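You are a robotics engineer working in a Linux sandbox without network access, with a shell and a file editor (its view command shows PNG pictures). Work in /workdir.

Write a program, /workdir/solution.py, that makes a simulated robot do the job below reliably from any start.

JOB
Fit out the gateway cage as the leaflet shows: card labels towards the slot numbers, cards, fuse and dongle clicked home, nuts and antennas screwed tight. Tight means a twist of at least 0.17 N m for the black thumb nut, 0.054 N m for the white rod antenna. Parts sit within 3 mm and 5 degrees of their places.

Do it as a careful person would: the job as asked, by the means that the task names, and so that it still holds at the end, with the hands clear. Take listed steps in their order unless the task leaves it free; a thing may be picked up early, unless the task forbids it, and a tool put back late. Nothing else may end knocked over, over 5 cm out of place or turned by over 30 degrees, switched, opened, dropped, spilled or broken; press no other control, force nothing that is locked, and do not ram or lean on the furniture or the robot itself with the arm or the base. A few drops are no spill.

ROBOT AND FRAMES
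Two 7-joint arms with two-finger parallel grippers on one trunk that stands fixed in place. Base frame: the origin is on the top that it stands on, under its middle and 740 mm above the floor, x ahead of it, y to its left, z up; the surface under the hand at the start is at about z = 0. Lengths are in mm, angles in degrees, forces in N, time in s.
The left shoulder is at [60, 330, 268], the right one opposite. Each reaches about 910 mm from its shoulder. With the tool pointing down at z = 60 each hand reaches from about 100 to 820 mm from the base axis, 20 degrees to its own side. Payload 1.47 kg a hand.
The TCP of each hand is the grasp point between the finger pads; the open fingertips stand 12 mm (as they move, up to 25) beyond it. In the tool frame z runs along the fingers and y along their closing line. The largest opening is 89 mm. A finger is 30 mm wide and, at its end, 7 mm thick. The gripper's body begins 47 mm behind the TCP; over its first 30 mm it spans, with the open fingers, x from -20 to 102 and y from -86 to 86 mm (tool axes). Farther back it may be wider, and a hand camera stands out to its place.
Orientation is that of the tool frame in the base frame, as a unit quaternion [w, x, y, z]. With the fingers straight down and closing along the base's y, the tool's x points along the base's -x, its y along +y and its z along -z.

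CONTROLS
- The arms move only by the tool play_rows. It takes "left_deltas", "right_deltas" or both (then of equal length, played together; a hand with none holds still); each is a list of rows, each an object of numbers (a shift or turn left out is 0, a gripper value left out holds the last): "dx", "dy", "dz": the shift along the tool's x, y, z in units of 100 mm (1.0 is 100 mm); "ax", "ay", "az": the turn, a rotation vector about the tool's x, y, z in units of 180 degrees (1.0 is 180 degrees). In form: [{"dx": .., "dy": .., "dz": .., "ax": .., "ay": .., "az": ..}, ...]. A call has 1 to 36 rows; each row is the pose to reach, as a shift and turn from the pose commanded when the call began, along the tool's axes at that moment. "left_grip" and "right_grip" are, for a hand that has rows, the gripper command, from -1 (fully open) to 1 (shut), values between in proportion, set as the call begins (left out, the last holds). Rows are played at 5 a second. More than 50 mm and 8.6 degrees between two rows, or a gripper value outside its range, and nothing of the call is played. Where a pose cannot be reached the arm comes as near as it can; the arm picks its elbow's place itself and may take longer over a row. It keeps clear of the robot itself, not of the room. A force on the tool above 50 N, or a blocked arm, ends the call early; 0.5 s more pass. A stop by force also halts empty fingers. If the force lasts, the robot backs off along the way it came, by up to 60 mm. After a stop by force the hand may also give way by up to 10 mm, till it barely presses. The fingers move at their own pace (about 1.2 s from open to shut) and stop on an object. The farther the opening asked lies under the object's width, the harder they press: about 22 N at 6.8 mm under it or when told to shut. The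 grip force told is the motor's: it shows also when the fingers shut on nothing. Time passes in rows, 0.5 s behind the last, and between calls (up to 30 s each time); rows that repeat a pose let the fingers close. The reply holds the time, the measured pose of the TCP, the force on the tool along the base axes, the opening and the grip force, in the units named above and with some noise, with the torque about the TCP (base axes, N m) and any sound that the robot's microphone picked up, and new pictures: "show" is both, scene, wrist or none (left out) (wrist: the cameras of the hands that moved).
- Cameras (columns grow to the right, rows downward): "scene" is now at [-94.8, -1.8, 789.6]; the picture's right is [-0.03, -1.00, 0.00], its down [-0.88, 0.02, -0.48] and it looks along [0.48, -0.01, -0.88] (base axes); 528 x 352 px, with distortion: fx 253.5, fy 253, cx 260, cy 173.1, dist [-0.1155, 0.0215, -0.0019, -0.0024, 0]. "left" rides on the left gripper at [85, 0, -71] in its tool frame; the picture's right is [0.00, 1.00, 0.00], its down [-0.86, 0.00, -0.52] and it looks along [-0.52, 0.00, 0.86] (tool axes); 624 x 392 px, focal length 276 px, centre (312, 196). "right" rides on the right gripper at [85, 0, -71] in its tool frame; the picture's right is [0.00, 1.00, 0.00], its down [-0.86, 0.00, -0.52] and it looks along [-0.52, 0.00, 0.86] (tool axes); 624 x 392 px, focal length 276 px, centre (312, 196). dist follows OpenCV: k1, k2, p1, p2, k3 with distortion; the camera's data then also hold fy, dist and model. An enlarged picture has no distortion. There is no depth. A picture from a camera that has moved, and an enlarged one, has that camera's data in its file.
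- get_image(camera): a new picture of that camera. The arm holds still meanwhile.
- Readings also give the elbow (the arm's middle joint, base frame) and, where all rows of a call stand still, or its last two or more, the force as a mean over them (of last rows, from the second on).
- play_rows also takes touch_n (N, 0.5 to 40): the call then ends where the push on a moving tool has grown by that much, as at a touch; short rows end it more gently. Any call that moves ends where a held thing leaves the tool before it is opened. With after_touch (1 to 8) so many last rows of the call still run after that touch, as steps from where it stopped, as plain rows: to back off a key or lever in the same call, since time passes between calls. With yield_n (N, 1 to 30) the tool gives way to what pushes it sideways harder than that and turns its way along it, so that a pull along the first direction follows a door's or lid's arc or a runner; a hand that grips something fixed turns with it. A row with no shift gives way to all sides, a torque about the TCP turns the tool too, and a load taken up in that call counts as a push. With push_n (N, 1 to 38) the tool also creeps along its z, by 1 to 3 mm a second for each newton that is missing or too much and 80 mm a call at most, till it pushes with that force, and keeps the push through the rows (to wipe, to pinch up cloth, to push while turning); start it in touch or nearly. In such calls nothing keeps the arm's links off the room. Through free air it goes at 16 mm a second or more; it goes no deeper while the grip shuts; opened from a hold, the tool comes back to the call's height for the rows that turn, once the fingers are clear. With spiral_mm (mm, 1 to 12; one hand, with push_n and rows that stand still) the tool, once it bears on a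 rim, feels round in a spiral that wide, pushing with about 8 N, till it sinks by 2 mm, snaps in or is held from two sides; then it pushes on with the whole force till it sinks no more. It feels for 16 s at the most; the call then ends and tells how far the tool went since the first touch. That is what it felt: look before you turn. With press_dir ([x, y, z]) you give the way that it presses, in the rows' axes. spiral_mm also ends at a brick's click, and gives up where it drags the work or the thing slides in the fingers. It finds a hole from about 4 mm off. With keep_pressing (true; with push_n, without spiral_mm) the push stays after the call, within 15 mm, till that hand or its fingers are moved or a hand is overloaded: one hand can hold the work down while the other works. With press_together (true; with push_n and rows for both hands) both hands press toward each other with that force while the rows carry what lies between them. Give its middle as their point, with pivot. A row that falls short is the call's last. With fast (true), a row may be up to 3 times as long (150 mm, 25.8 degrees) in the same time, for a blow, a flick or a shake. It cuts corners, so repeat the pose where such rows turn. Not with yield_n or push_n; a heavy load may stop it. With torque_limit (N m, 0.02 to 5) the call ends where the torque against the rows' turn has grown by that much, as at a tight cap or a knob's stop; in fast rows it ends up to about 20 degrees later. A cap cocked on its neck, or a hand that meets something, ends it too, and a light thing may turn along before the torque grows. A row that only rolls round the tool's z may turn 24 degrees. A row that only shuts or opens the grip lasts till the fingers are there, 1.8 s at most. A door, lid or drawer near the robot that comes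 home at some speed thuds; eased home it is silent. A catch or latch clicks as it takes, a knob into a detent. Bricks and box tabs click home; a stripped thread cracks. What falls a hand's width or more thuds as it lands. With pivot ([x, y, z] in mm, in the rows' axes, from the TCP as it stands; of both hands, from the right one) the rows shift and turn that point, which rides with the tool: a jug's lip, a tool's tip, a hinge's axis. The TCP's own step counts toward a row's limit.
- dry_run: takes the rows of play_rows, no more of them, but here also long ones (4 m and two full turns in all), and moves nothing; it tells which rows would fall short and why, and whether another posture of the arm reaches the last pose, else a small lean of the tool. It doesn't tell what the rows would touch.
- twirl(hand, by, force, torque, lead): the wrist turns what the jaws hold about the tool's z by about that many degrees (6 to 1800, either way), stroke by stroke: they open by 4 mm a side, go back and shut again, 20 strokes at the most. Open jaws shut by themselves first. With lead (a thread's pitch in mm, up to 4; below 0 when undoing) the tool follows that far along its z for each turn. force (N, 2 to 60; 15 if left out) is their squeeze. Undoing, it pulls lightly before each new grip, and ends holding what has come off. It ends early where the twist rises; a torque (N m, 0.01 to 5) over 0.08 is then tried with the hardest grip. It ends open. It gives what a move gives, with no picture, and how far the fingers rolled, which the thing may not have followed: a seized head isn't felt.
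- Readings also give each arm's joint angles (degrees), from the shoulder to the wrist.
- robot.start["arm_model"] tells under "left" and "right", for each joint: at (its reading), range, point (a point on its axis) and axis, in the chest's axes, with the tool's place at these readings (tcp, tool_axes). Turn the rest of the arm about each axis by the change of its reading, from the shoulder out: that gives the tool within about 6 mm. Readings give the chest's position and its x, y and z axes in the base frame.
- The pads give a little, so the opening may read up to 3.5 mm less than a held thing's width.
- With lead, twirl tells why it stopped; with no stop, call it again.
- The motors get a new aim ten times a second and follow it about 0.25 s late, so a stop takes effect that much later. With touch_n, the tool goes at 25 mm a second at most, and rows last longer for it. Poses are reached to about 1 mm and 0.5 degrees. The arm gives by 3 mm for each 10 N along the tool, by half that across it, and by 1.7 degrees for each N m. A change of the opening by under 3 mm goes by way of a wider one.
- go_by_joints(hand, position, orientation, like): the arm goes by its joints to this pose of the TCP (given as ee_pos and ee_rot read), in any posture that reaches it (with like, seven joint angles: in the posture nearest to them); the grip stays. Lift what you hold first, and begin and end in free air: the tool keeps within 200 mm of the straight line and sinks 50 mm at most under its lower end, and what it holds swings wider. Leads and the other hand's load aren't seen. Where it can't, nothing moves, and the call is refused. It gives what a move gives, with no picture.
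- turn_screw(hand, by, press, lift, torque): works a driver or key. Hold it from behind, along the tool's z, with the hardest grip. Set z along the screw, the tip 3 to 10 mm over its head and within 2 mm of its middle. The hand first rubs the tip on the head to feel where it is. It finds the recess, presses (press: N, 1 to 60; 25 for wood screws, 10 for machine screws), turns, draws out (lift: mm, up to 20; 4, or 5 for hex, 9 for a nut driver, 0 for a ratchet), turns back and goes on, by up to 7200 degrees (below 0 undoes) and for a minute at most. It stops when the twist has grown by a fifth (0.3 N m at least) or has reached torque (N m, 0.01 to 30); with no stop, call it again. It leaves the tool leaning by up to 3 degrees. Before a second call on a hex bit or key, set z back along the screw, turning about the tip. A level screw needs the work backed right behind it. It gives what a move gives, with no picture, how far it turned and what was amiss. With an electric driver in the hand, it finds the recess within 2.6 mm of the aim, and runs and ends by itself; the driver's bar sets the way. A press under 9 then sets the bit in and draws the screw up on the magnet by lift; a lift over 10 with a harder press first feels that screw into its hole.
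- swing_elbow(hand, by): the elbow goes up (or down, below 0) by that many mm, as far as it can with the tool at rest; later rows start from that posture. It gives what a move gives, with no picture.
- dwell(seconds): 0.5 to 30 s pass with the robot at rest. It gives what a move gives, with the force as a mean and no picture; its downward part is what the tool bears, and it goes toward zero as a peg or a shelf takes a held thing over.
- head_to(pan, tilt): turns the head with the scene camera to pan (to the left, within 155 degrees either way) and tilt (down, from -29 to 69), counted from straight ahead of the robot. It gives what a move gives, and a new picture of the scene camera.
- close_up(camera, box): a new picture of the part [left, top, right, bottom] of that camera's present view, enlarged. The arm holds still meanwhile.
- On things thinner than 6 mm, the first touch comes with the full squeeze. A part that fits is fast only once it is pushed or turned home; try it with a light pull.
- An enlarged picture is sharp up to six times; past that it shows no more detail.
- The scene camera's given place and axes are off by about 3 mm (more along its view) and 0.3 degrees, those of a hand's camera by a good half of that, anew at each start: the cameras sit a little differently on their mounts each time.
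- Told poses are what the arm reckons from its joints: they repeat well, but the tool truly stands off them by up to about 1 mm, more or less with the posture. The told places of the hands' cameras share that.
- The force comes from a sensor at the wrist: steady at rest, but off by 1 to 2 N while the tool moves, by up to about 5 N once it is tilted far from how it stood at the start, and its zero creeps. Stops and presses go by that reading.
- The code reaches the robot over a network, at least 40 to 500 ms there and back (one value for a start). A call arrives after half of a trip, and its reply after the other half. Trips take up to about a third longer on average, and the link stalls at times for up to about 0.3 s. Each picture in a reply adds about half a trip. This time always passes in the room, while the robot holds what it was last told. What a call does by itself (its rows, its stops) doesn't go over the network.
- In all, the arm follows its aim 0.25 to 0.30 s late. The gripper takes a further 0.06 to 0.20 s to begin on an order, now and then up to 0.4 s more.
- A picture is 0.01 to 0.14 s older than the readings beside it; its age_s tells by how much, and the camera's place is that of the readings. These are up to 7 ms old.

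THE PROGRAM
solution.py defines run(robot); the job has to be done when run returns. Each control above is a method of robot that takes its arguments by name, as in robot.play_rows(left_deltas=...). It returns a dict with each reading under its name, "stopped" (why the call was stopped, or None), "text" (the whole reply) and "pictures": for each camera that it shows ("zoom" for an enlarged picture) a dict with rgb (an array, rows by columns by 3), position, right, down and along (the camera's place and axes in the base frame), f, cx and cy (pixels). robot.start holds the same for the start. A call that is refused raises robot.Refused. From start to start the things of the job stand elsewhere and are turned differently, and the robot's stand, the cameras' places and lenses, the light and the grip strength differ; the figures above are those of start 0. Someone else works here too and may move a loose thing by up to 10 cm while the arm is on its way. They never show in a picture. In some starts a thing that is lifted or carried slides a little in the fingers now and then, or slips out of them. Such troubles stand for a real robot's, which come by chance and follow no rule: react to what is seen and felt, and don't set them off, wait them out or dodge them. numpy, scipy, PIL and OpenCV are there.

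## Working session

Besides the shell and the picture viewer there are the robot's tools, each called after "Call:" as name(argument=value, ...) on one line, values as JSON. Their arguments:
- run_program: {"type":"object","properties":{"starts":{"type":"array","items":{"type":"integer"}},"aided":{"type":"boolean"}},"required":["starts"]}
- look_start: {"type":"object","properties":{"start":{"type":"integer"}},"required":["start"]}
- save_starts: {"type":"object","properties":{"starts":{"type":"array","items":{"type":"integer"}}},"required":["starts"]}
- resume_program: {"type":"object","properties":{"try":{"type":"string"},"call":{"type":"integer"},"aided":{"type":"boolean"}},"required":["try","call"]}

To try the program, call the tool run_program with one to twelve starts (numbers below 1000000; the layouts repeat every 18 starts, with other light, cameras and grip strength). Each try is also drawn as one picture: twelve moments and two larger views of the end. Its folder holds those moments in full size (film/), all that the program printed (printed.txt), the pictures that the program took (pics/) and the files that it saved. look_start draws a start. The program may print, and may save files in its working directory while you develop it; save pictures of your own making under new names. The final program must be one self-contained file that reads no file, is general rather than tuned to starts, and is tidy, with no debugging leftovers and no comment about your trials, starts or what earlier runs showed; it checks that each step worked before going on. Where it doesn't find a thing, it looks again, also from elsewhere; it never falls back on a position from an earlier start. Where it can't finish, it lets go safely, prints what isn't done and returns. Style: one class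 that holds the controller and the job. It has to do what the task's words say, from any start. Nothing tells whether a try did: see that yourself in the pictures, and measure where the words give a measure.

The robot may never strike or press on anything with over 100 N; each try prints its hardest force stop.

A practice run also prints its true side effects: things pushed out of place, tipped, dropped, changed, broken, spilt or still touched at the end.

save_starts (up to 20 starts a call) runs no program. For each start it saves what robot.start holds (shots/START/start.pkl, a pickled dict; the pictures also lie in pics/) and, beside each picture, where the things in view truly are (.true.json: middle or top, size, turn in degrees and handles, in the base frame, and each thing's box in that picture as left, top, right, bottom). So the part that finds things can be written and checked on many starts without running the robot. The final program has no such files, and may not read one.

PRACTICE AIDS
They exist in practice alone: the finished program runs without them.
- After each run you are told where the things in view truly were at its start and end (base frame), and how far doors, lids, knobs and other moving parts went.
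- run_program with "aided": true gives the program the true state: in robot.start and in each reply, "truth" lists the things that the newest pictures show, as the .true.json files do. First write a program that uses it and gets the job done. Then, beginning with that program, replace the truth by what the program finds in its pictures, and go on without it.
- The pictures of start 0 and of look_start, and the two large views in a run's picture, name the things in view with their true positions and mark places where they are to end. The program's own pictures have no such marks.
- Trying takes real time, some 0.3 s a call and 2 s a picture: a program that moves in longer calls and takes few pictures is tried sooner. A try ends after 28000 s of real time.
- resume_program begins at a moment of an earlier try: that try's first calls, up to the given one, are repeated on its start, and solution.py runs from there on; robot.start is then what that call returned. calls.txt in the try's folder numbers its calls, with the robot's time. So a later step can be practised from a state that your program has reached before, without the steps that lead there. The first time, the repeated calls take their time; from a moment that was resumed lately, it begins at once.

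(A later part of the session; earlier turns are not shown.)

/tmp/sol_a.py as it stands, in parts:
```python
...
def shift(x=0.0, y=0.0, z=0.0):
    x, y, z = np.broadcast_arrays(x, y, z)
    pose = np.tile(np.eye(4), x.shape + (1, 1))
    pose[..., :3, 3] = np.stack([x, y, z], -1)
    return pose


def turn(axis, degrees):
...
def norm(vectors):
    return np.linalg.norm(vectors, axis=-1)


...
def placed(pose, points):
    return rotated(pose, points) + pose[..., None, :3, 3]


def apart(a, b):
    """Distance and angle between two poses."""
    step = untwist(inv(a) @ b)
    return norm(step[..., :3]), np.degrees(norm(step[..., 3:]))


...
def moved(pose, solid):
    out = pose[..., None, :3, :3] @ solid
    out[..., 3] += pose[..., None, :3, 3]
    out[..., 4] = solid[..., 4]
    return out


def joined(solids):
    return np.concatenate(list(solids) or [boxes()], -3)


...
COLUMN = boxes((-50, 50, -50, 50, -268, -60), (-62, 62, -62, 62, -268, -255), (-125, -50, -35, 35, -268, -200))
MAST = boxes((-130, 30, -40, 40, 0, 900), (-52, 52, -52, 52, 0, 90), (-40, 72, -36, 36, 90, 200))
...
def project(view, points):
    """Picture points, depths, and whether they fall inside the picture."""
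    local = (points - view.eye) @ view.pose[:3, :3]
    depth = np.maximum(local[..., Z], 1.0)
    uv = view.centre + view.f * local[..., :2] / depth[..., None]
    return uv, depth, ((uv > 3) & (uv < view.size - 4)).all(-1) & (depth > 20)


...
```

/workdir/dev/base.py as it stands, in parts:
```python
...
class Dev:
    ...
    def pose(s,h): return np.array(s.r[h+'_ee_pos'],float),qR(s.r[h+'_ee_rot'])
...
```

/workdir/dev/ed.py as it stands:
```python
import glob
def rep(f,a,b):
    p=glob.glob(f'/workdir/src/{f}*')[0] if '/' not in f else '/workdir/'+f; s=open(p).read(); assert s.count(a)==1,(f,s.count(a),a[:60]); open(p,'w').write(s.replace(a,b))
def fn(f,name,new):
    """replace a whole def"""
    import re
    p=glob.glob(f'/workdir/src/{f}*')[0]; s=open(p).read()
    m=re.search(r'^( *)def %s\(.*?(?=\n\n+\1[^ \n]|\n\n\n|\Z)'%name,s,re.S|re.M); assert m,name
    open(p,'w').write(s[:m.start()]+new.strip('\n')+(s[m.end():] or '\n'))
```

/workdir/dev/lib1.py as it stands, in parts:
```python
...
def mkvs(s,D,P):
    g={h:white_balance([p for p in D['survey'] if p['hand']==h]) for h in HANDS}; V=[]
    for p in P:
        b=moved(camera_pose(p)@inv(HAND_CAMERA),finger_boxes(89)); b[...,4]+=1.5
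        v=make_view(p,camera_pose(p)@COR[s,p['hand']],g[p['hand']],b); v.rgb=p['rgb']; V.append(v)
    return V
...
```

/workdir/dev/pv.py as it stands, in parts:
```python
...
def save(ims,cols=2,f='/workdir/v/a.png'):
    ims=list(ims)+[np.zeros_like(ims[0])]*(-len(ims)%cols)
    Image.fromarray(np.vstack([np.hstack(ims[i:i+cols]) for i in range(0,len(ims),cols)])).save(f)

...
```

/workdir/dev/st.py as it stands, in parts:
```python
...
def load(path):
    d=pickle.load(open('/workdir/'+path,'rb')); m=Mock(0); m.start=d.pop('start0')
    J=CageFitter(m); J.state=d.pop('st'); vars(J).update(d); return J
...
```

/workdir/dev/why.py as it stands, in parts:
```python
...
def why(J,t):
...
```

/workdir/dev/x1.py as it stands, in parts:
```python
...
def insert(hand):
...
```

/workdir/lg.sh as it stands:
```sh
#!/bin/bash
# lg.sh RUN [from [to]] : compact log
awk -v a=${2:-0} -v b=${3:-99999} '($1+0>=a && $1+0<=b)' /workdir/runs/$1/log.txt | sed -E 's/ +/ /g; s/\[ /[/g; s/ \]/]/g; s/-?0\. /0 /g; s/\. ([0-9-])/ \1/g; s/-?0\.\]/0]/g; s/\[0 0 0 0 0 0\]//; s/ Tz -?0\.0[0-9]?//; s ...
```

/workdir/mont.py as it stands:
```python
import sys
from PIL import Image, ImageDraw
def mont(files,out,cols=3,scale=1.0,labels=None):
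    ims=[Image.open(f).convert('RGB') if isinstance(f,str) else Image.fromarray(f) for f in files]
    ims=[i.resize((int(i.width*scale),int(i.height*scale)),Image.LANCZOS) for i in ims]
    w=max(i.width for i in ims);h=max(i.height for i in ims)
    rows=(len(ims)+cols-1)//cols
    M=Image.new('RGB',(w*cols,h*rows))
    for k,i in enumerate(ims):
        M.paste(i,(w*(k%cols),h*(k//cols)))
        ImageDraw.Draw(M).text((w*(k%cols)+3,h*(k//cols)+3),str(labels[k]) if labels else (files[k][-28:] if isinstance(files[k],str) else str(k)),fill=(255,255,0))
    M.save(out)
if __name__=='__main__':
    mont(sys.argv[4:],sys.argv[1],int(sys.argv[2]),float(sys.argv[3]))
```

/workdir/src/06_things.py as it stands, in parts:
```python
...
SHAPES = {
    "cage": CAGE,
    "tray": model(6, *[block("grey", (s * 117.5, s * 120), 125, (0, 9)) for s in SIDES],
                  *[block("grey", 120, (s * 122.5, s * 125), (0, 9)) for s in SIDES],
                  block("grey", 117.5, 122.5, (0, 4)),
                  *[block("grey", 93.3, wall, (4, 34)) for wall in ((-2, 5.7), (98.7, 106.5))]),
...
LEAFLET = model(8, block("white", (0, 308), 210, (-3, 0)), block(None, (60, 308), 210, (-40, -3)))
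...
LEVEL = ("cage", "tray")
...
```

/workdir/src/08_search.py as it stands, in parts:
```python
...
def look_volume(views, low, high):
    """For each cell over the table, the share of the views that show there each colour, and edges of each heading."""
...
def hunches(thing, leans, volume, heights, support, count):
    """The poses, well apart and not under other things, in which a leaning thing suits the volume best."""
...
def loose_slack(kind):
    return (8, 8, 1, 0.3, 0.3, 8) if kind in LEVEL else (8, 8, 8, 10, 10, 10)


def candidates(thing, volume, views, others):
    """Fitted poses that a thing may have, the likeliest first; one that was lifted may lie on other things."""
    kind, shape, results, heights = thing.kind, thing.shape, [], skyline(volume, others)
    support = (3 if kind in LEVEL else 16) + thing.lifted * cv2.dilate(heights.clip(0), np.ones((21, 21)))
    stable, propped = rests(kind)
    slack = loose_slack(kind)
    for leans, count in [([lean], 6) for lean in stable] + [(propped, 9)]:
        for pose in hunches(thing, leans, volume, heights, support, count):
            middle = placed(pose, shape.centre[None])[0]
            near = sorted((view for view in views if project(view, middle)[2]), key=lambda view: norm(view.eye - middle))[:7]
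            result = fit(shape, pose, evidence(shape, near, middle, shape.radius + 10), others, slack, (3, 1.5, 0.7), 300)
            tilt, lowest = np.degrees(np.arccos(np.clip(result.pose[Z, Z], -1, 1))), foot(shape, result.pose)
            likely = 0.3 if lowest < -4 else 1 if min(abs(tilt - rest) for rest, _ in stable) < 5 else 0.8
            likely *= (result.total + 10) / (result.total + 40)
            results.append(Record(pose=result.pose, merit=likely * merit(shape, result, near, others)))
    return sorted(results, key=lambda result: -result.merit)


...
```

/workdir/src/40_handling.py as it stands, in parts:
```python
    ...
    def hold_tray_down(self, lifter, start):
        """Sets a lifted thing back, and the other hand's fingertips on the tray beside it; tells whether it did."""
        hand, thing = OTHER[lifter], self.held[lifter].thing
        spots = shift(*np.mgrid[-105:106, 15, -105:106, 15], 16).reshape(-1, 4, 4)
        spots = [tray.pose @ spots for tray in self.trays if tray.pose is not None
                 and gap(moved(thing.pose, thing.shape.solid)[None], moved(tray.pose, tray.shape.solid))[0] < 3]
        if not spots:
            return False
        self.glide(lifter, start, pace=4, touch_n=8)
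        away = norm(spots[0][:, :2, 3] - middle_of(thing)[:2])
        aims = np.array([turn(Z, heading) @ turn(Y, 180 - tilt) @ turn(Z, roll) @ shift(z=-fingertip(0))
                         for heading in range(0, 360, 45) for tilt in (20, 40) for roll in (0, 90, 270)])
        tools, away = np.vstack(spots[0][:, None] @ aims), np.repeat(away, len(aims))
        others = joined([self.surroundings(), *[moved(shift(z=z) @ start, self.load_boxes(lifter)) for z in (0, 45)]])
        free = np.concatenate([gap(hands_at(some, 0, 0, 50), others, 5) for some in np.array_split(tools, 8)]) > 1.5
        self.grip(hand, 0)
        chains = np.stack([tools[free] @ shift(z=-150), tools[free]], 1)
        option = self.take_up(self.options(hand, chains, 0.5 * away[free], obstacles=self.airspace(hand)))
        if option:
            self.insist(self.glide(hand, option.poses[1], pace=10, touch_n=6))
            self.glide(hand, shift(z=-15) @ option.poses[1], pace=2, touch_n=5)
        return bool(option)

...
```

```bash
cd /workdir && cat dev/st.py dev/why.py dev/pv.py dev/mock2.py; W=200 ./lg.sh 020_start7 696 704;  W=200 ./lg.sh 020_start8 652 661; ls runs/020_start7/*.pkl | tail -12
```

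```text
import sys,pickle,time
sys.path.insert(0,'/workdir'); sys.path.insert(0,'/workdir/dev')
from mock2 import *
def load(path):
    d=pickle.load(open('/workdir/'+path,'rb')); m=Mock(0); m.start=d.pop('start0')
    J=CageFitter(m); J.state=d.pop('st'); vars(J).update(d); return J
def show(J):
    for t in J.things: print(t.name, None if t.pose is None else (middle_of(t).round(), round(t.pose[2,2],2), round(np.degrees(np.arctan2(t.pose[1,1],t.pose[0,1]))-90)), 'F' if t.fitted else '')
import sys; sys.path.insert(0,'/workdir/dev')
from st import *
def why(J,t):
    G=grasps_of(t.kind); tools=t.pose@G.poses; i=np.flatnonzero(slant(tools)<62)
    room=gap(hands_at(tools[i],G.width[i],6,25),J.surroundings(t),5); j=i[room>.7]
    print(t.name,middle_of(t).round(),'z',t.pose[:3,2].round(2),'y',t.pose[:3,1].round(2),'slant ok',len(i),'free',len(j),np.unique(G.width[j],return_counts=True))
    for h in HANDS:
      for w in np.unique(G.width[j]):
        k=j[G.width[j]==w][::3]; out=[]
        for dz in (0,130):
            q,c=J.postures(h,shift(z=dz)@tools[k]); ok=np.isfinite(c)
            l,hh=J.leeway(h,q[ok][:2000],hand_boxes(45),J.airspace(h,PARKED[OTHER[h]])) if ok.any() else (np.array([-99]),)*2
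            out.append((int(ok.any(1).sum()),int(l.max()),int(hh.max()),int(((l>0)&(hh>8)).sum())))
        print('  ',h,w,out)
if __name__=='__main__':
    for n,k in ((2,5),(6,4),(15,3),(15,7)):
        J=setup(n); why(J,J.steps[k]); print(J.table, RM[n][2][:2,3])
import sys,json; sys.path.insert(0,'/workdir/dev')
from st import *
from PIL import Image
from solution import _overlay as overlay
def getpic(run,n,kind='zoom'):
    R=f'/workdir/runs/{run}/'; n-=sum('REFUSED' in l and int(l.split()[0])<n for l in open(R+'log.txt'))
    calls=[int(l.split()[0]) for l in open(R+'calls.txt') if l.split()[-1] in('close_up','get_image','head_to')]
    files=sorted((f[:-4] for f in os.listdir(R+'pics') if f.endswith('png') and not f.startswith('000')),key=lambda f:int(f.split('_')[0]))
    b=R+'pics/'+files[calls.index(n)-len(calls)]; p=json.load(open(b+'.json')); p['rgb']=np.array(Image.open(b+'.png').convert('RGB')); return p
def getview(J,run,n,hand,kind='zoom'):
    p=getpic(run,n,kind); v=J.view_of(Record(hand=hand,picture=p,blockers=boxes())); v.rgb=p['rgb']; v.tool=camera_pose(p)@inv(HAND_CAMERA); return v
def wire(im,v,solid,c=(0,255,0)):
    for b in solid:
        P={s:b[:,3]+b[:,:3]@(np.array(s)*b[:,4]) for s in itertools.product(SIDES,repeat=3)}
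        for s in P:
            for t in P:
                if s<t and sum(a!=b for a,b in zip(s,t))==1:
                    u=project(v,np.array([P[s],P[t]]))[0]; cv2.line(im,tuple((u[0]*16).astype(int)),tuple((u[1]*16).astype(int)),c,1,cv2.LINE_AA,4)
    return im
def bright(v,g=.6): return (255*(v.rgb/255.)**g).astype(np.uint8)
def save(ims,cols=2,f='/workdir/v/a.png'):
    ims=list(ims)+[np.zeros_like(ims[0])]*(-len(ims)%cols)
    Image.fromarray(np.vstack([np.hstack(ims[i:i+cols]) for i in range(0,len(ims),cols)])).save(f)

def handof(run,n):
    h=None
    for l in open(f'/workdir/runs/{run}/log.txt'):
        w=l.split()
        if len(w)>4 and w[2]=='.' and w[4] in 'lr' and int(w[0])<=n: h={'l':'left','r':'right'}[w[4]]
    return h
def views_before(J,run,n,count):
    R=f'/workdir/runs/{run}/'; k=sum('REFUSED' in l and int(l.split()[0])<n for l in open(R+'log.txt'))
    ns=[int(l.split()[0])+k for l in open(R+'calls.txt') if l.split()[-1]=='close_up' and int(l.split()[0])+k<=n][-count:]
    return [getview(J,run,m,handof(run,m)) for m in ns]
def tune(make,p,sets,step=.2,rounds=4):
    def total(p):
        S=make(**p); t=0
        for d in sets:
            r=fit(S,d['pose'],evidence(S,d['views']),boxes(),(3,3,3,3,3,3),(.6,.3,.15),3000); e,px=misfit(r.seen,r.pose,evidence(S,d['views']).tree,1); t+=np.exp(-.5*(e/.15)**2).mean(); d['last']=r.pose
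        return t/len(sets)
    best=total(p)
    for r in range(rounds):
        for k in p:
            for sg in (1,-1):
                while True:
                    q={**p,k:round(p[k]+sg*step,2)}; t=total(q)
                    if t<=best: break
                    p,best=q,t
        print(round(best,3),p,flush=True); step*=.7
    total(p); return p
"""kinematic check of the planning with true poses"""
import sys,os,pickle,time
sys.path.insert(0,'/workdir')
from solution import *
class Mock:
    class Refused(Exception): pass
    def __init__(s,n): s.start=pickle.load(open(f'/workdir/shots/{n}/start.pkl','rb'))
    def go_by_joints(s,hand,position,orientation,like):
        return {hand+'_ee_pos':position,hand+'_ee_rot':orientation,hand+'_joint angles':like,'stopped':None}
RM=pickle.load(open('/workdir/data/room.pkl','rb'))
import solution
def setup(n):
    J=CageFitter(Mock(n)); lo,hi,L=RM[n]
    solution.table_corners=lambda p:np.array([lo,hi]); solution.leaflet_pose=lambda *a:L; solution.straightened=lambda p:p
    J.robot.head_to=lambda **k:{'pictures':{'scene':0}}; J.size_up_room()
    G=pickle.load(open(f'/workdir/data/gt{n}.pkl','rb'))
    for t in J.things:
        for i,g in enumerate(G):
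            if g[0]==t.kind: t.pose=G.pop(i)[1]; break
    ox,oy=round((lo[0]+50)/50)*50,round((lo[1]+756)/50)*50
    J.trays[0].pose=shift(356+ox,225+oy)@turn(Z,-90);J.trays[1].pose=shift(356+ox,-345+oy)@turn(Z,-90)
    b=J.steps[9]; b.pose=shift(z=11.5)@levelled(b.pose)
    return J
def put(J,h,q):
    p=J.link_poses(h,q)[-1]; J.state.update(J.robot.go_by_joints(h,p[:3,3],np.roll(Rotation.from_matrix(p[:3,:3]).as_quat(),1),q))
def plan_all(J,n):
    out=[]; t0=time.time()
    for t in J.steps:
        if t.pose is None: continue
        try:
            O=J.pick_options(t)
            for o in O[:80:8]:
                J.park(OTHER[o.hand]); J.state[o.hand+'_gripper_width']=o.grasp.opening
                if J.travel(o.hand,o.joints[0]): break
            else: raise RuntimeError('NOPICK%d'%(len(O)))
            h=o.hand; put(J,h,o.joints[2]); J.held[h]=Record(thing=t,mount=inv(o.grasp.settled),width=o.grasp.width); J.state[h+'_gripper_width']=o.grasp.width; tag=h[0]+'%.0f'%o.cost+'f'*int(o.joints[1][5]<0)
            if not J.ready_to_fit(h):
                for a,b,g in itertools.islice(J.meetings(h),0,20,5):
                    J.state[b.hand+'_gripper_width']=g.opening
                    if J.travel(h,a.joints[0]) and J.travel(b.hand,b.joints[0]): break
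                else: raise RuntimeError('NOMEET '+tag)
                put(J,h,a.joints[1]);put(J,b.hand,b.joints[1]);J.held[h]=None;J.held[b.hand]=Record(thing=t,mount=inv(g.pose),width=g.width);J.park(h);h=b.hand;tag+='>%.0f'%(a.cost+b.cost)
            elif slant(o.grasp.pose)>1: tag+='/%.0f'%slant(o.grasp.pose)
            J.rise=lambda h:0; J.carry_over(h)
            if t.kind in TIGHT:
                J.held[h]=None; t.pose=J.seat_of(t)@shift(z=4); O=J.pick_options(t); tag+='T'+(O[0].hand[0]+'%.0f'%O[0].cost if O else '!!')
        except RuntimeError as e: tag='!!%s %s'%(e,middle_of(t).round())
        out.append(t.kind[:3]+':'+tag); J.held=dict.fromkeys(HANDS); t.pose=None; t.fitted=True; J.cage.shape=combined(J.cage.shape,t.shape,t.seat)
    print(n,' '.join(out),'t%.0f'%(time.time()-t0),flush=True)
if __name__=='__main__':
  for n in map(int,sys.argv[1:]): plan_all(setup(n),n)
697 1230 JUDGE green card of slot 5 1 merit 0.79 score 0.93 n 231 at [336.2 -5.5 54.9] up 1.00 fc 12 moved [0.3 0.3 0.9 -0.3 -0.9 0.1]
697 1230 SAY the green card of slot 5 is fitted
697 1230 DUMP cpu 114
697 1230 PART lock bar
698 1233 . go_b l [1 -22 0 140 0 81 1.]  @ [329.3 324.7 209.5] F [0.2 -0.8 0.1] w 38.1 0.0
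701 1238 . go_b l [-30 -14 0 138 14 84 110]  @ [316.1 414.3 191.4] F [0.1 0.5 0.1] w 38.1 0.1
703 1240 JUDGE lock bar 2 merit 0.93 score 0.97 n 493 at [264.5 324.8 16.7] up 1.00 fc 0 moved [-0.3 0.8 -0.3 4.7 0 0]
703 1240 PICK lock bar 0
703 1240 SAY there was no way to grasp the lock bar
703 1240 DUMP cpu 116
703 1240 PART lock bar
704 1243 . go_b l [-30 -14 0 138 14 84 110]  @ [316.2 414.2 191.4] F [0.1 0.5 0.2] w 38.1 0.2
653 1085 JUDGE green card of slot 5 1 merit 0.77 score 0.93 n 229 at [327.7 -25.8 54.3] up 1.00 fc 12 moved [0.3 0.1 0.4 0.1 -1.1 -0.1]
653 1085 SAY the green card of slot 5 is fitted
653 1085 DUMP cpu 121
653 1085 PART lock bar
654 1089 . go_b r [-26 -32 0 72 0 115 -32.]  @ [262.1 -424.3 665.4] F [0.4 0.1 0.8] w 38.0 0.0
655 1091 . go_b l [43 12 1 113 -9 94 101.]  @ [332.6 116.3 175.2] F [-0.7 -1.1 -1.] w 10.1 0.2 Tz -0.14
658 1096 . go_b l [4 -6 -1 132 6 85 113.]  @ [341.2 286.1 179.] F [-1 -1.1 -1.] w 10.1 0.1 Tz -0.1
660 1097 JUDGE lock bar 2 merit 0.91 score 0.94 n 527 at [264 225.2 15.7] up 1.00 fc 0 moved [-0.2 1.4 -2 9.8 0.5 -0.1]
660 1097 PICK lock bar 0
660 1097 SAY there was no way to grasp the lock bar
660 1097 DUMP cpu 122
660 1097 PART lock bar
661 1100 . go_b l [4 -6 -1 132 6 85 113.]  @ [341.3 286.4 176.8] F [-1 -1.3 -0.7] w 10.1 0.1 Tz -0.1
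runs/020_start7/state0588.pkl
runs/020_start7/state0632.pkl
runs/020_start7/state0697.pkl
runs/020_start7/state0703.pkl
runs/020_start7/state0709.pkl
runs/020_start7/state0715.pkl
runs/020_start7/state0721.pkl
runs/020_start7/state0727.pkl
runs/020_start7/state0733.pkl
runs/020_start7/state0739.pkl
runs/020_start7/state0745.pkl
runs/020_start7/state0752.pkl
```

```bash
cd /workdir && cat > /tmp/a.py <<'E'
import sys; sys.path.insert(0,'/workdir/dev')
from why import *
for r,n in (('7',703),('8',660),('5',963),('3',0)):
    import glob
    f=f'runs/020_start{r}/state{n:04d}.pkl' if n else sorted(glob.glob(f'/workdir/runs/020_start{r}/state*'))[9][9:]
    J=load(f); t=J.steps[9]
    print(r,f); why(J,t); print(t.pose.round(2)); print([ (x.pose[:3,3].round(1), round(np.degrees(np.arctan2(x.pose[1,0],x.pose[0,0])))) for x in J.trays if x.pose is not None])
E
python /tmp/a.py; ls runs/020_start7/dbg | grep loc | head -4; python mont.py v/a.png 1 1 runs/020_start7/dbg/0703_j2_loc.jpg runs/020_start8/dbg/0660_j2_loc.jpg
```

```text
7 runs/020_start7/state0703.pkl
lock bar [265. 325.  17.] z [-0. -0.  1.] y [1. 0. 0.] slant ok 800 free 0 (array([], dtype=float64), array([], dtype=int64))
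[[  0.    1.   -0.  264.6]
 [ -1.    0.   -0.  324.8]
 [ -0.    0.    1.   12.4]
 [  0.    0.    0.    1. ]]
[(array([ 356. , -244.5,    0.5]), -90), (array([358.8, 324.1,   0. ]), 90)]
8 runs/020_start8/state0660.pkl
lock bar [264. 225.  16.] z [-0. -0.  1.] y [ 1. -0.  0.] slant ok 800 free 0 (array([], dtype=float64), array([], dtype=int64))
[[ -0.    1.   -0.  264. ]
 [ -1.   -0.   -0.  225.2]
 [ -0.    0.    1.   11.4]
 [  0.    0.    0.    1. ]]
[(array([ 364.2, -339.4,    0.3]), -90), (array([358.9, 225.9,   0.1]), 90)]
5 runs/020_start5/state0963.pkl
lock bar [264. 125.  16.] z [-0. -0.  1.] y [1. 0. 0.] slant ok 800 free 0 (array([], dtype=float64), array([], dtype=int64))
[[  0.    1.   -0.  263.5]
 [ -1.    0.   -0.  125.2]
 [ -0.    0.    1.   11.7]
 [  0.    0.    0.    1. ]]
[(array([ 357.8, -429.9,    0.1]), -85), (array([356.5, 124.9,  -0.8]), 90)]
3 runs/020_start3/state0596.pkl
lock bar [264. 126.  17.] z [-0. -0.  1.] y [-1. -0. -0.] slant ok 800 free 403 (array([14.2]), array([403]))
   left 14.2 [(135, 18, -54, 0), (135, 18, 25, 957)]
   right 14.2 [(132, 18, -54, 0), (132, 18, 25, 1394)]
[[ -0.   -1.   -0.  264.1]
 [  1.   -0.   -0.  125.7]
 [  0.   -0.    1.   13.1]
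 [  0.    0.    0.    1. ]]
[(array([355.2, 125.8,   0.6]), -90), (array([ 356.2, -444.4,    0.7]), -90)]
0703_j2_loc.jpg
0709_j2_loc.jpg
0715_j2_loc.jpg
0721_j2_loc.jpg
```

```bash
cd /workdir; grep -h "JUDGE tray" runs/020_start*/log.txt | cut -c1-150; ls runs/020_start7/pics | head -60 | tr '\n' ' '; python - <<'E'
import json
d=json.load(open('/workdir/shots/7/pics/000_scene.true.json'))
for t in (d if isinstance(d,list) else d.get('things',d)): print(json.dumps(t)[:260])
E
```

```text
000_left.json 000_left.png 000_right.json 000_right.png 000_scene.json 000_scene.png 001_scene.json 001_scene.png 002_scene.json 002_scene.png 003_scene.json 003_scene.png 010_right.json 010_right.png 012_right.json 012_right.png 015_right.json 015_right.png 017_right.json 017_right.png 019_right.json 019_right.png 022_right.json 022_right.png 024_right.json 024_right.png 026_right.json 026_right.png 029_right.json 029_right.png 031_right.json 031_right.png 033_right.json 033_right.png 036_right.json 036_right.png 038_right.json 038_right.png 040_right.json 040_right.png 043_right.json 043_right.png 045_right.json 045_right.png 047_right.json 047_right.png 050_right.json 050_right.png 052_right.json 052_right.png 055_right.json 055_right.png 059_left.json 059_left.png 061_left.json 061_left.png 064_left.json 064_left.png 066_left.json 066_left.png {"name": "gateway cage", "centre": [336.0, 40.0, 51.0], "size": [236.0, 124.0, 102.0], "yaw": -90.0, "tilt": 0, "foot_top_z": [0.0, 102.0], "box": [213, 150, 297, 201]}
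{"name": "white dust filter", "centre": [408.0, -321.0, 48.0], "size": [9.0, 100.0, 88.0], "yaw": -90.0, "tilt": 0, "foot_top_z": [4.0, 92.0], "box": [363, 143, 377, 176]}
{"name": "fan cassette", "centre": [469.0, -44.0, 44.0], "size": [23.0, 112.0, 88.0], "yaw": -125.0, "tilt": 0, "foot_top_z": [0.0, 88.0], "box": [272, 124, 297, 154]}
{"name": "lock bar", "centre": [264.0, 325.0, 16.0], "size": [243.0, 14.0, 9.0], "yaw": -90.0, "tilt": 0, "foot_top_z": [11.0, 20.0], "box": [143, 192, 201, 200]}
{"name": "red supply card", "centre": [208.0, 280.0, 16.0], "size": [23.0, 112.0, 88.0], "yaw": 156.0, "tilt": 99, "foot_top_z": [-3.0, 34.0], "box": [157, 194, 194, 230]}
{"name": "green input card", "centre": [467.0, 112.0, 8.0], "size": [23.0, 112.0, 88.0], "yaw": 48.0, "tilt": 81, "foot_top_z": [-11.0, 26.0], "box": [219, 132, 254, 153]}
{"name": "yellow radio card", "centre": [365.0, 467.0, 12.0], "size": [23.0, 112.0, 88.0], "yaw": 93.0, "tilt": 90, "foot_top_z": [0.0, 23.0], "box": [114, 150, 143, 182]}
{"name": "black logic card", "centre": [571.0, -277.0, 8.0], "size": [23.0, 112.0, 88.0], "yaw": -155.0, "tilt": 81, "foot_top_z": [-11.0, 26.0], "box": [330, 115, 366, 142]}
{"name": "green input card", "centre": [202.0, 140.0, 8.0], "size": [23.0, 112.0, 88.0], "yaw": -16.0, "tilt": 81, "foot_top_z": [-11.0, 26.0], "box": [198, 202, 241, 234]}
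{"name": "blue network card", "centre": [408.0, 245.0, 48.0], "size": [23.0, 112.0, 88.0], "yaw": -90.0, "tilt": 0, "foot_top_z": [4.0, 92.0], "box": [185, 133, 199, 167]}
{"name": "orange radio card", "centre": [408.0, 325.0, 48.0], "size": [23.0, 112.0, 88.0], "yaw": -90.0, "tilt": 0, "foot_top_z": [4.0, 92.0], "box": [159, 132, 176, 166]}
{"name": "black thumb nut", "centre": [587.0, 287.0, 9.0], "size": [24.0, 24.0, 17.0], "yaw": 124.0, "tilt": 0, "foot_top_z": [0.0, 17.0], "box": [189, 113, 197, 121]}
{"name": "black thumb nut", "centre": [214.0, 45.0, 9.0], "size": [24.0, 24.0, 17.0], "yaw": 101.0, "tilt": 0, "foot_top_z": [0.0, 17.0], "box": [247, 211, 256, 221]}
{"name": "purple licence dongle", "centre": [286.0, -270.0, 26.0], "size": [9.0, 18.0, 44.0], "yaw": -90.0, "tilt": 0, "foot_top_z": [4.0, 48.0], "box": [355, 191, 361, 201]}
{"name": "white rod antenna", "centre": [286.0, -165.0, 36.0], "size": [13.0, 13.0, 64.0], "yaw": -90.0, "tilt": 0, "foot_top_z": [4.0, 68.0], "box": [319, 187, 328, 200]}
{"name": "white rod antenna", "centre": [286.0, -215.0, 36.0], "size": [13.0, 13.0, 64.0], "yaw": -90.0, "tilt": 0, "foot_top_z": [4.0, 68.0], "box": [335, 188, 345, 201]}
```

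View /workdir/v/a.png

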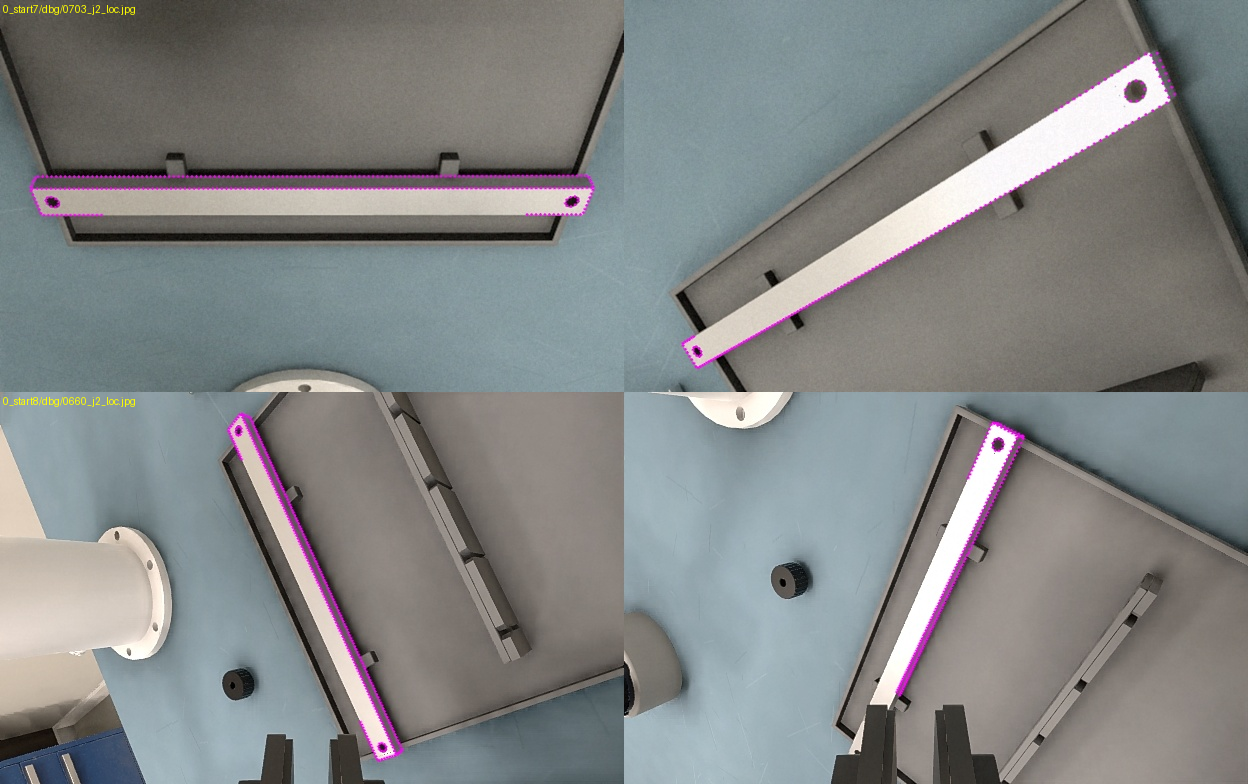

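```bash
cd /workdir && cat dev/t11.py dev/lib1.py; ls -la data | head -70
```

```text
from lib1 import *
RM=pickle.load(open('/workdir/data/room.pkl','rb'))
ORDER=['cage','tray','tray','red card','yellow card','orange card','green card','green card','fan','blue card','black card','lock bar','filter','dongle','fuse','antenna','antenna','nut','nut']
for s in map(int,sys.argv[1:]):
    D=load(s);t0=time.time();V=mkvs(s,D,D['survey']);lo,hi,L=RM[s]
    vol=look_volume(V,lo+15,hi-15);G=gt(s);out=[]
    others=joined([moved(L,LEAFLET.solid)+[0,0,0,0,10],MAST]+[moved(shift(60,y,268),COLUMN) for y in (330,-330)])
    for k in ORDER:
        R=candidates(k,vol,V,others); mine=[g for g in G if g[0]==k]
        if not R: out.append(k+' NONE'); continue
        good=lambda r:any(norm(mid(k,r.pose)-mid(k,g[1]))<5 and (g[2]<.4 or r.pose[:3,2]@g[1][:3,2]>.97) for g in mine)
        T=max([r.merit for r in R if good(r)],default=0); F=max([r.merit for r in R if not good(r)],default=0)
        e=''
        if mine and not good(R[0]):
            g=min(mine,key=lambda g:norm(mid(k,R[0].pose)-mid(k,g[1]))); e='!%s z%.1f'%((mid(k,R[0].pose)-mid(k,g[1])).astype(int),R[0].pose[2,2])
        out.append('%s %d/%d%s'%(k[:3],100*T,100*F,e) if mine else 'T%d'%(100*F))
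        others=joined([others,moved(R[0].pose,SHAPES[k].solid)])
    print(s,' '.join(out),'t%.0f'%(time.time()-t0),flush=True)
import os; os.environ["OPENBLAS_NUM_THREADS"]="1"
import pickle,time,sys,copy,glob
sys.path.insert(0,'/workdir')
from mont import mont
for f in sorted(glob.glob('/workdir/src/0*.py')): exec(compile(open(f).read(),f,'exec'))
cv2.setNumThreads(1)
np.set_printoptions(precision=2,suppress=True,linewidth=170)
DEG=np.array([1,1,1,57.3,57.3,57.3])
COR=pickle.load(open('/workdir/data/cor.pkl','rb'))
def load(s): return pickle.load(open(f'/workdir/data/{s}.pkl','rb'))
def gt(s): return pickle.load(open(f'/workdir/data/gt{s}.pkl','rb'))
def mkvs(s,D,P):
    g={h:white_balance([p for p in D['survey'] if p['hand']==h]) for h in HANDS}; V=[]
    for p in P:
        b=moved(camera_pose(p)@inv(HAND_CAMERA),finger_boxes(89)); b[...,4]+=1.5
        v=make_view(p,camera_pose(p)@COR[s,p['hand']],g[p['hand']],b); v.rgb=p['rgb']; V.append(v)
    return V
def mid(k,p): return placed(p,SHAPES[k].centre[None])[0]
src=open('/workdir/dev/lib0.py').read(); exec(src[src.index('def overlay'):src.index("A='any'")])
total 1079136
drwxr-xr-x  2 agent agent     4096 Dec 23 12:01 .
drwxr-xr-x 10 agent agent     4096 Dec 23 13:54 ..
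-rw-r--r--  1 agent agent 60492394 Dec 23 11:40 0.pkl
-rw-r--r--  1 agent agent 64900138 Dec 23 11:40 1.pkl
-rw-r--r--  1 agent agent 61223630 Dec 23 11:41 10.pkl
-rw-r--r--  1 agent agent 61959221 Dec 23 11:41 11.pkl
-rw-r--r--  1 agent agent 63429384 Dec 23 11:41 12.pkl
-rw-r--r--  1 agent agent 70782161 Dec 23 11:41 13.pkl
-rw-r--r--  1 agent agent 49404623 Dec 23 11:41 14.pkl
-rw-r--r--  1 agent agent 64899740 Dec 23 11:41 15.pkl
-rw-r--r--  1 agent agent 42062454 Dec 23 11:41 16.pkl
-rw-r--r--  1 agent agent 66369918 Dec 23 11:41 17.pkl
-rw-r--r--  1 agent agent 64164785 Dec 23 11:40 2.pkl
-rw-r--r--  1 agent agent 42062443 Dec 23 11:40 3.pkl
-rw-r--r--  1 agent agent 64163756 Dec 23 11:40 4.pkl
-rw-r--r--  1 agent agent 64163989 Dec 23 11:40 5.pkl
-rw-r--r--  1 agent agent 61964850 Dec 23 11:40 6.pkl
-rw-r--r--  1 agent agent 65634479 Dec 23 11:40 7.pkl
-rw-r--r--  1 agent agent 62693202 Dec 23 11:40 8.pkl
-rw-r--r--  1 agent agent 65635295 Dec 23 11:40 9.pkl
-rw-r--r--  1 agent agent  8840728 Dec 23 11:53 col.npy
-rw-r--r--  1 agent agent     6109 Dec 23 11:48 cor.pkl
-rw-r--r--  1 agent agent     3369 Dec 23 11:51 gt0.pkl
-rw-r--r--  1 agent agent     3369 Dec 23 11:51 gt1.pkl
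-rw-r--r--  1 agent agent     3186 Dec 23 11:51 gt10.pkl
-rw-r--r--  1 agent agent     3369 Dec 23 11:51 gt11.pkl
-rw-r--r--  1 agent agent     3186 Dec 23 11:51 gt12.pkl
-rw-r--r--  1 agent agent     3369 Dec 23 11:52 gt13.pkl
-rw-r--r--  1 agent agent     3186 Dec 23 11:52 gt14.pkl
-rw-r--r--  1 agent agent     3369 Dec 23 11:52 gt15.pkl
-rw-r--r--  1 agent agent     3186 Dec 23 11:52 gt16.pkl
-rw-r--r--  1 agent agent     3369 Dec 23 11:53 gt17.pkl
-rw-r--r--  1 agent agent     3369 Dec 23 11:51 gt2.pkl
-rw-r--r--  1 agent agent     3186 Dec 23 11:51 gt3.pkl
-rw-r--r--  1 agent agent     3369 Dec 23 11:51 gt4.pkl
-rw-r--r--  1 agent agent     3186 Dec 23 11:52 gt5.pkl
-rw-r--r--  1 agent agent     3369 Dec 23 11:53 gt6.pkl
-rw-r--r--  1 agent agent     3369 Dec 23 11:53 gt7.pkl
-rw-r--r--  1 agent agent     3186 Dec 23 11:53 gt8.pkl
-rw-r--r--  1 agent agent     3369 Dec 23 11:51 gt9.pkl
-rw-r--r--  1 agent agent     4730 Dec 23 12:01 room.pkl
-rw-r--r--  1 agent agent    48925 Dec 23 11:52 truth.pkl
```

```bash
cd /workdir && cat > dev/t15.py <<'E'
from lib1 import *
RM=pickle.load(open('/workdir/data/room.pkl','rb'))
for s in map(int,sys.argv[1:]):
    D=load(s);t0=time.time();V=mkvs(s,D,D['survey']);lo,hi,L=RM[s]
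    vol=look_volume(V,lo+15,hi-15);out=[]
    others=joined([moved(L,LEAFLET.solid)+[0,0,0,0,10],MAST]+[moved(shift(60,y,268),COLUMN) for y in (330,-330)])
    for k in ('cage','tray','tray'):
        t=Record(kind=k,shape=SHAPES[k],lifted=False)
        R=candidates(t,vol,V,others)
        f=lambda r:'%d,%d,%d:%.2f'%(*r.pose[:2,3],np.degrees(np.arctan2(r.pose[1,0],r.pose[0,0])),r.merit)
        nxt=[r for r in R if max(apart(r.pose,R[0].pose))>6]
        out.append(k+' '+f(R[0])+' ('+(f(nxt[0]) if nxt else '')+')')
        others=joined([others,moved(R[0].pose,SHAPES[k].solid)])
    print(s,' '.join(out),'t%.0f'%(time.time()-t0),flush=True)
E
python - <<'E'
import sys; sys.path.insert(0,'/workdir/dev')
from ed import *
rep('08','''        for pose in hunches(thing, leans, volume, heights, support, count):
            middle''','''        for hunch, spin in itertools.product(hunches(thing, leans, volume, heights, support, count), spins):
            pose = hunch @ spin
            middle''')
rep('08','''    slack = loose_slack(kind)
''','''    slack, spins = loose_slack(kind), turn(Z, np.arange(0, 360, 90 if kind in LEVEL else 360))
''')
rep('40','np.mgrid[-105:106, 15, -105:106, 15]','np.mgrid[-105:106:15, -105:106:15]')
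E
cd dev; (python t15.py 0 1 2 3 4 5 6 7 8 > /tmp/o1 & python t15.py 9 10 11 12 13 14 15 16 17 > /tmp/o2; wait); cat /tmp/o1 /tmp/o2
```

```text
0 cage 337,-59,-90:0.53 (336,-53,89:0.32) tray 356,-345,-90:0.58 (358,-345,89:0.47) tray 357,224,-90:0.41 (359,224,89:0.31) t15
1 cage 335,-160,-89:0.55 (336,-136,-90:0.39) tray 355,-445,-89:0.54 (355,125,-89:0.50) tray 355,125,-89:0.50 (353,125,89:0.38) t16
2 cage 272,-163,93:0.50 (272,-168,-86:0.34) tray 355,-445,-89:0.57 (357,-445,90:0.45) tray 355,125,-90:0.42 (358,125,89:0.36) t11
3 cage 303,-185,-97:0.47 (303,-180,83:0.31) tray 355,125,-90:0.49 (356,-445,-89:0.41) tray 356,-445,-89:0.41 (356,-445,90:0.29) t10
4 cage 336,-160,-89:0.57 (336,-154,90:0.36) tray 355,-444,-89:0.51 (355,124,-89:0.47) tray 355,124,-89:0.47 (357,125,89:0.37) t12
5 cage 324,-143,-86:0.50 (324,-137,93:0.32) tray 355,125,-89:0.53 (357,-430,-85:0.45) tray 357,-430,-85:0.45 (359,-429,94:0.36) t11
6 cage 286,-209,-89:0.57 (286,-203,90:0.36) tray 308,-494,90:0.49 (306,-495,-89:0.48) tray 305,77,-89:0.47 (307,76,89:0.36) t9
7 cage 336,40,-89:0.59 (336,46,90:0.36) tray 356,-244,-89:0.57 (358,-244,89:0.41) tray 355,324,-89:0.39 (359,324,90:0.31) t9
8 cage 319,-70,79:0.52 (318,-76,-100:0.28) tray 364,-339,-90:0.52 (356,225,-90:0.43) tray 356,225,-90:0.43 (357,225,89:0.33) t9
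9 cage 335,-160,-90:0.53 (335,-153,89:0.35) tray 355,-444,-89:0.59 (357,-444,90:0.47) tray 355,124,-90:0.46 (358,126,89:0.37) t11
10 cage 337,-60,-89:0.44 (336,-54,90:0.30) tray 356,-345,-89:0.48 (354,227,-90:0.46) tray 354,227,-90:0.46 (357,228,90:0.34) t13
11 cage 246,28,-3:0.45 (241,28,175:0.24) tray 305,-295,-90:0.49 (305,275,-90:0.46) tray 305,275,-90:0.46 (307,275,89:0.38) t15
12 cage 337,-59,-89:0.42 (336,-53,90:0.27) tray 356,226,-89:0.50 (353,-342,-91:0.47) tray 353,-342,-91:0.47 (355,-342,88:0.39) t14
13 cage 336,238,-89:0.47 (336,244,90:0.28) tray 356,-45,-89:0.61 (358,-45,89:0.48) tray 357,523,-90:0.37 (359,523,89:0.31) t12
14 cage 305,-45,-77:0.51 (304,-39,102:0.32) tray 356,-346,-90:0.46 (359,-345,90:0.41) tray 345,231,-90:0.37 (347,231,89:0.32) t10
15 cage 366,125,-88:0.56 (365,131,91:0.33) tray 355,-144,-89:0.61 (355,425,-89:0.54) tray 355,425,-89:0.54 (357,424,90:0.40) t11
16 cage 301,-197,151:0.32 (305,-199,-28:0.22) tray 356,125,-89:0.44 (353,-442,-89:0.40) tray 353,-442,-89:0.40 (355,-443,90:0.33) t9
17 cage 297,-162,-81:0.45 (296,-159,98:0.20) tray 355,-445,-89:0.56 (357,-446,89:0.43) tray 354,123,-89:0.36 (356,124,90:0.35) t9
```

```bash
cd /workdir && ls runs/020_start7/dbg | head -30 | tr '\n' ' '; cat > /tmp/a.py <<'E'
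import sys; sys.path.insert(0,'/workdir/dev')
from lib1 import *
from PIL import Image
ims=[]
for s,c in ((7,(356,-244)),(13,(356,-45)),(6,(306,-495)),(13,(357,523))):
    D=load(s); P=D['survey']+D['close']; V=mkvs(s,D,P)
    pose=shift(*c)@turn(Z,-90)
    cs=placed(pose,np.array([(x,y,0) for x in(-120,120) for y in (-125,125)]))
    sc=[(project(v,cs)[2].sum()*100-norm(v.eye-pose[:3,3])/10,i) for i,v in enumerate(V)]
    for _,i in sorted(sc)[-2:]:
        ims.append((255*(V[i].rgb/255.)**.75).astype(np.uint8))
Image.fromarray(np.vstack([np.hstack(ims[i:i+2]) for i in range(0,8,2)])).save('/workdir/v/a.png')
E
python /tmp/a.py
```

```text
0134_j2_red.jpg 0142_j2_yel.jpg 0148_j2_blu.jpg 0155_j2_bla.jpg 0161_j2_fan.jpg 0166_j1_fan.jpg 0166_j3_fan.jpg 0174_hold_fan.jpg 0177_hold_fan.jpg 0179_j1_cag.jpg 0182_hold_fan.jpg 0184_j1_cag.jpg 0195_j1_fan.jpg 0201_j2_fil.jpg 0206_j1_fil.jpg 0206_j3_fil.jpg 0215_hold_fil.jpg 0218_hold_fil.jpg 0220_j1_cag.jpg 0223_hold_fil.jpg 0225_j1_cag.jpg 0236_j1_fil.jpg 0244_j2_gre.jpg 0251_j1_gre.jpg 0251_j3_gre.jpg 0261_j2_gre.jpg 0266_j1_gre.jpg 0266_j3_gre.jpg 0275_hold_gre.jpg 0280_hold_gre.jpg 
```

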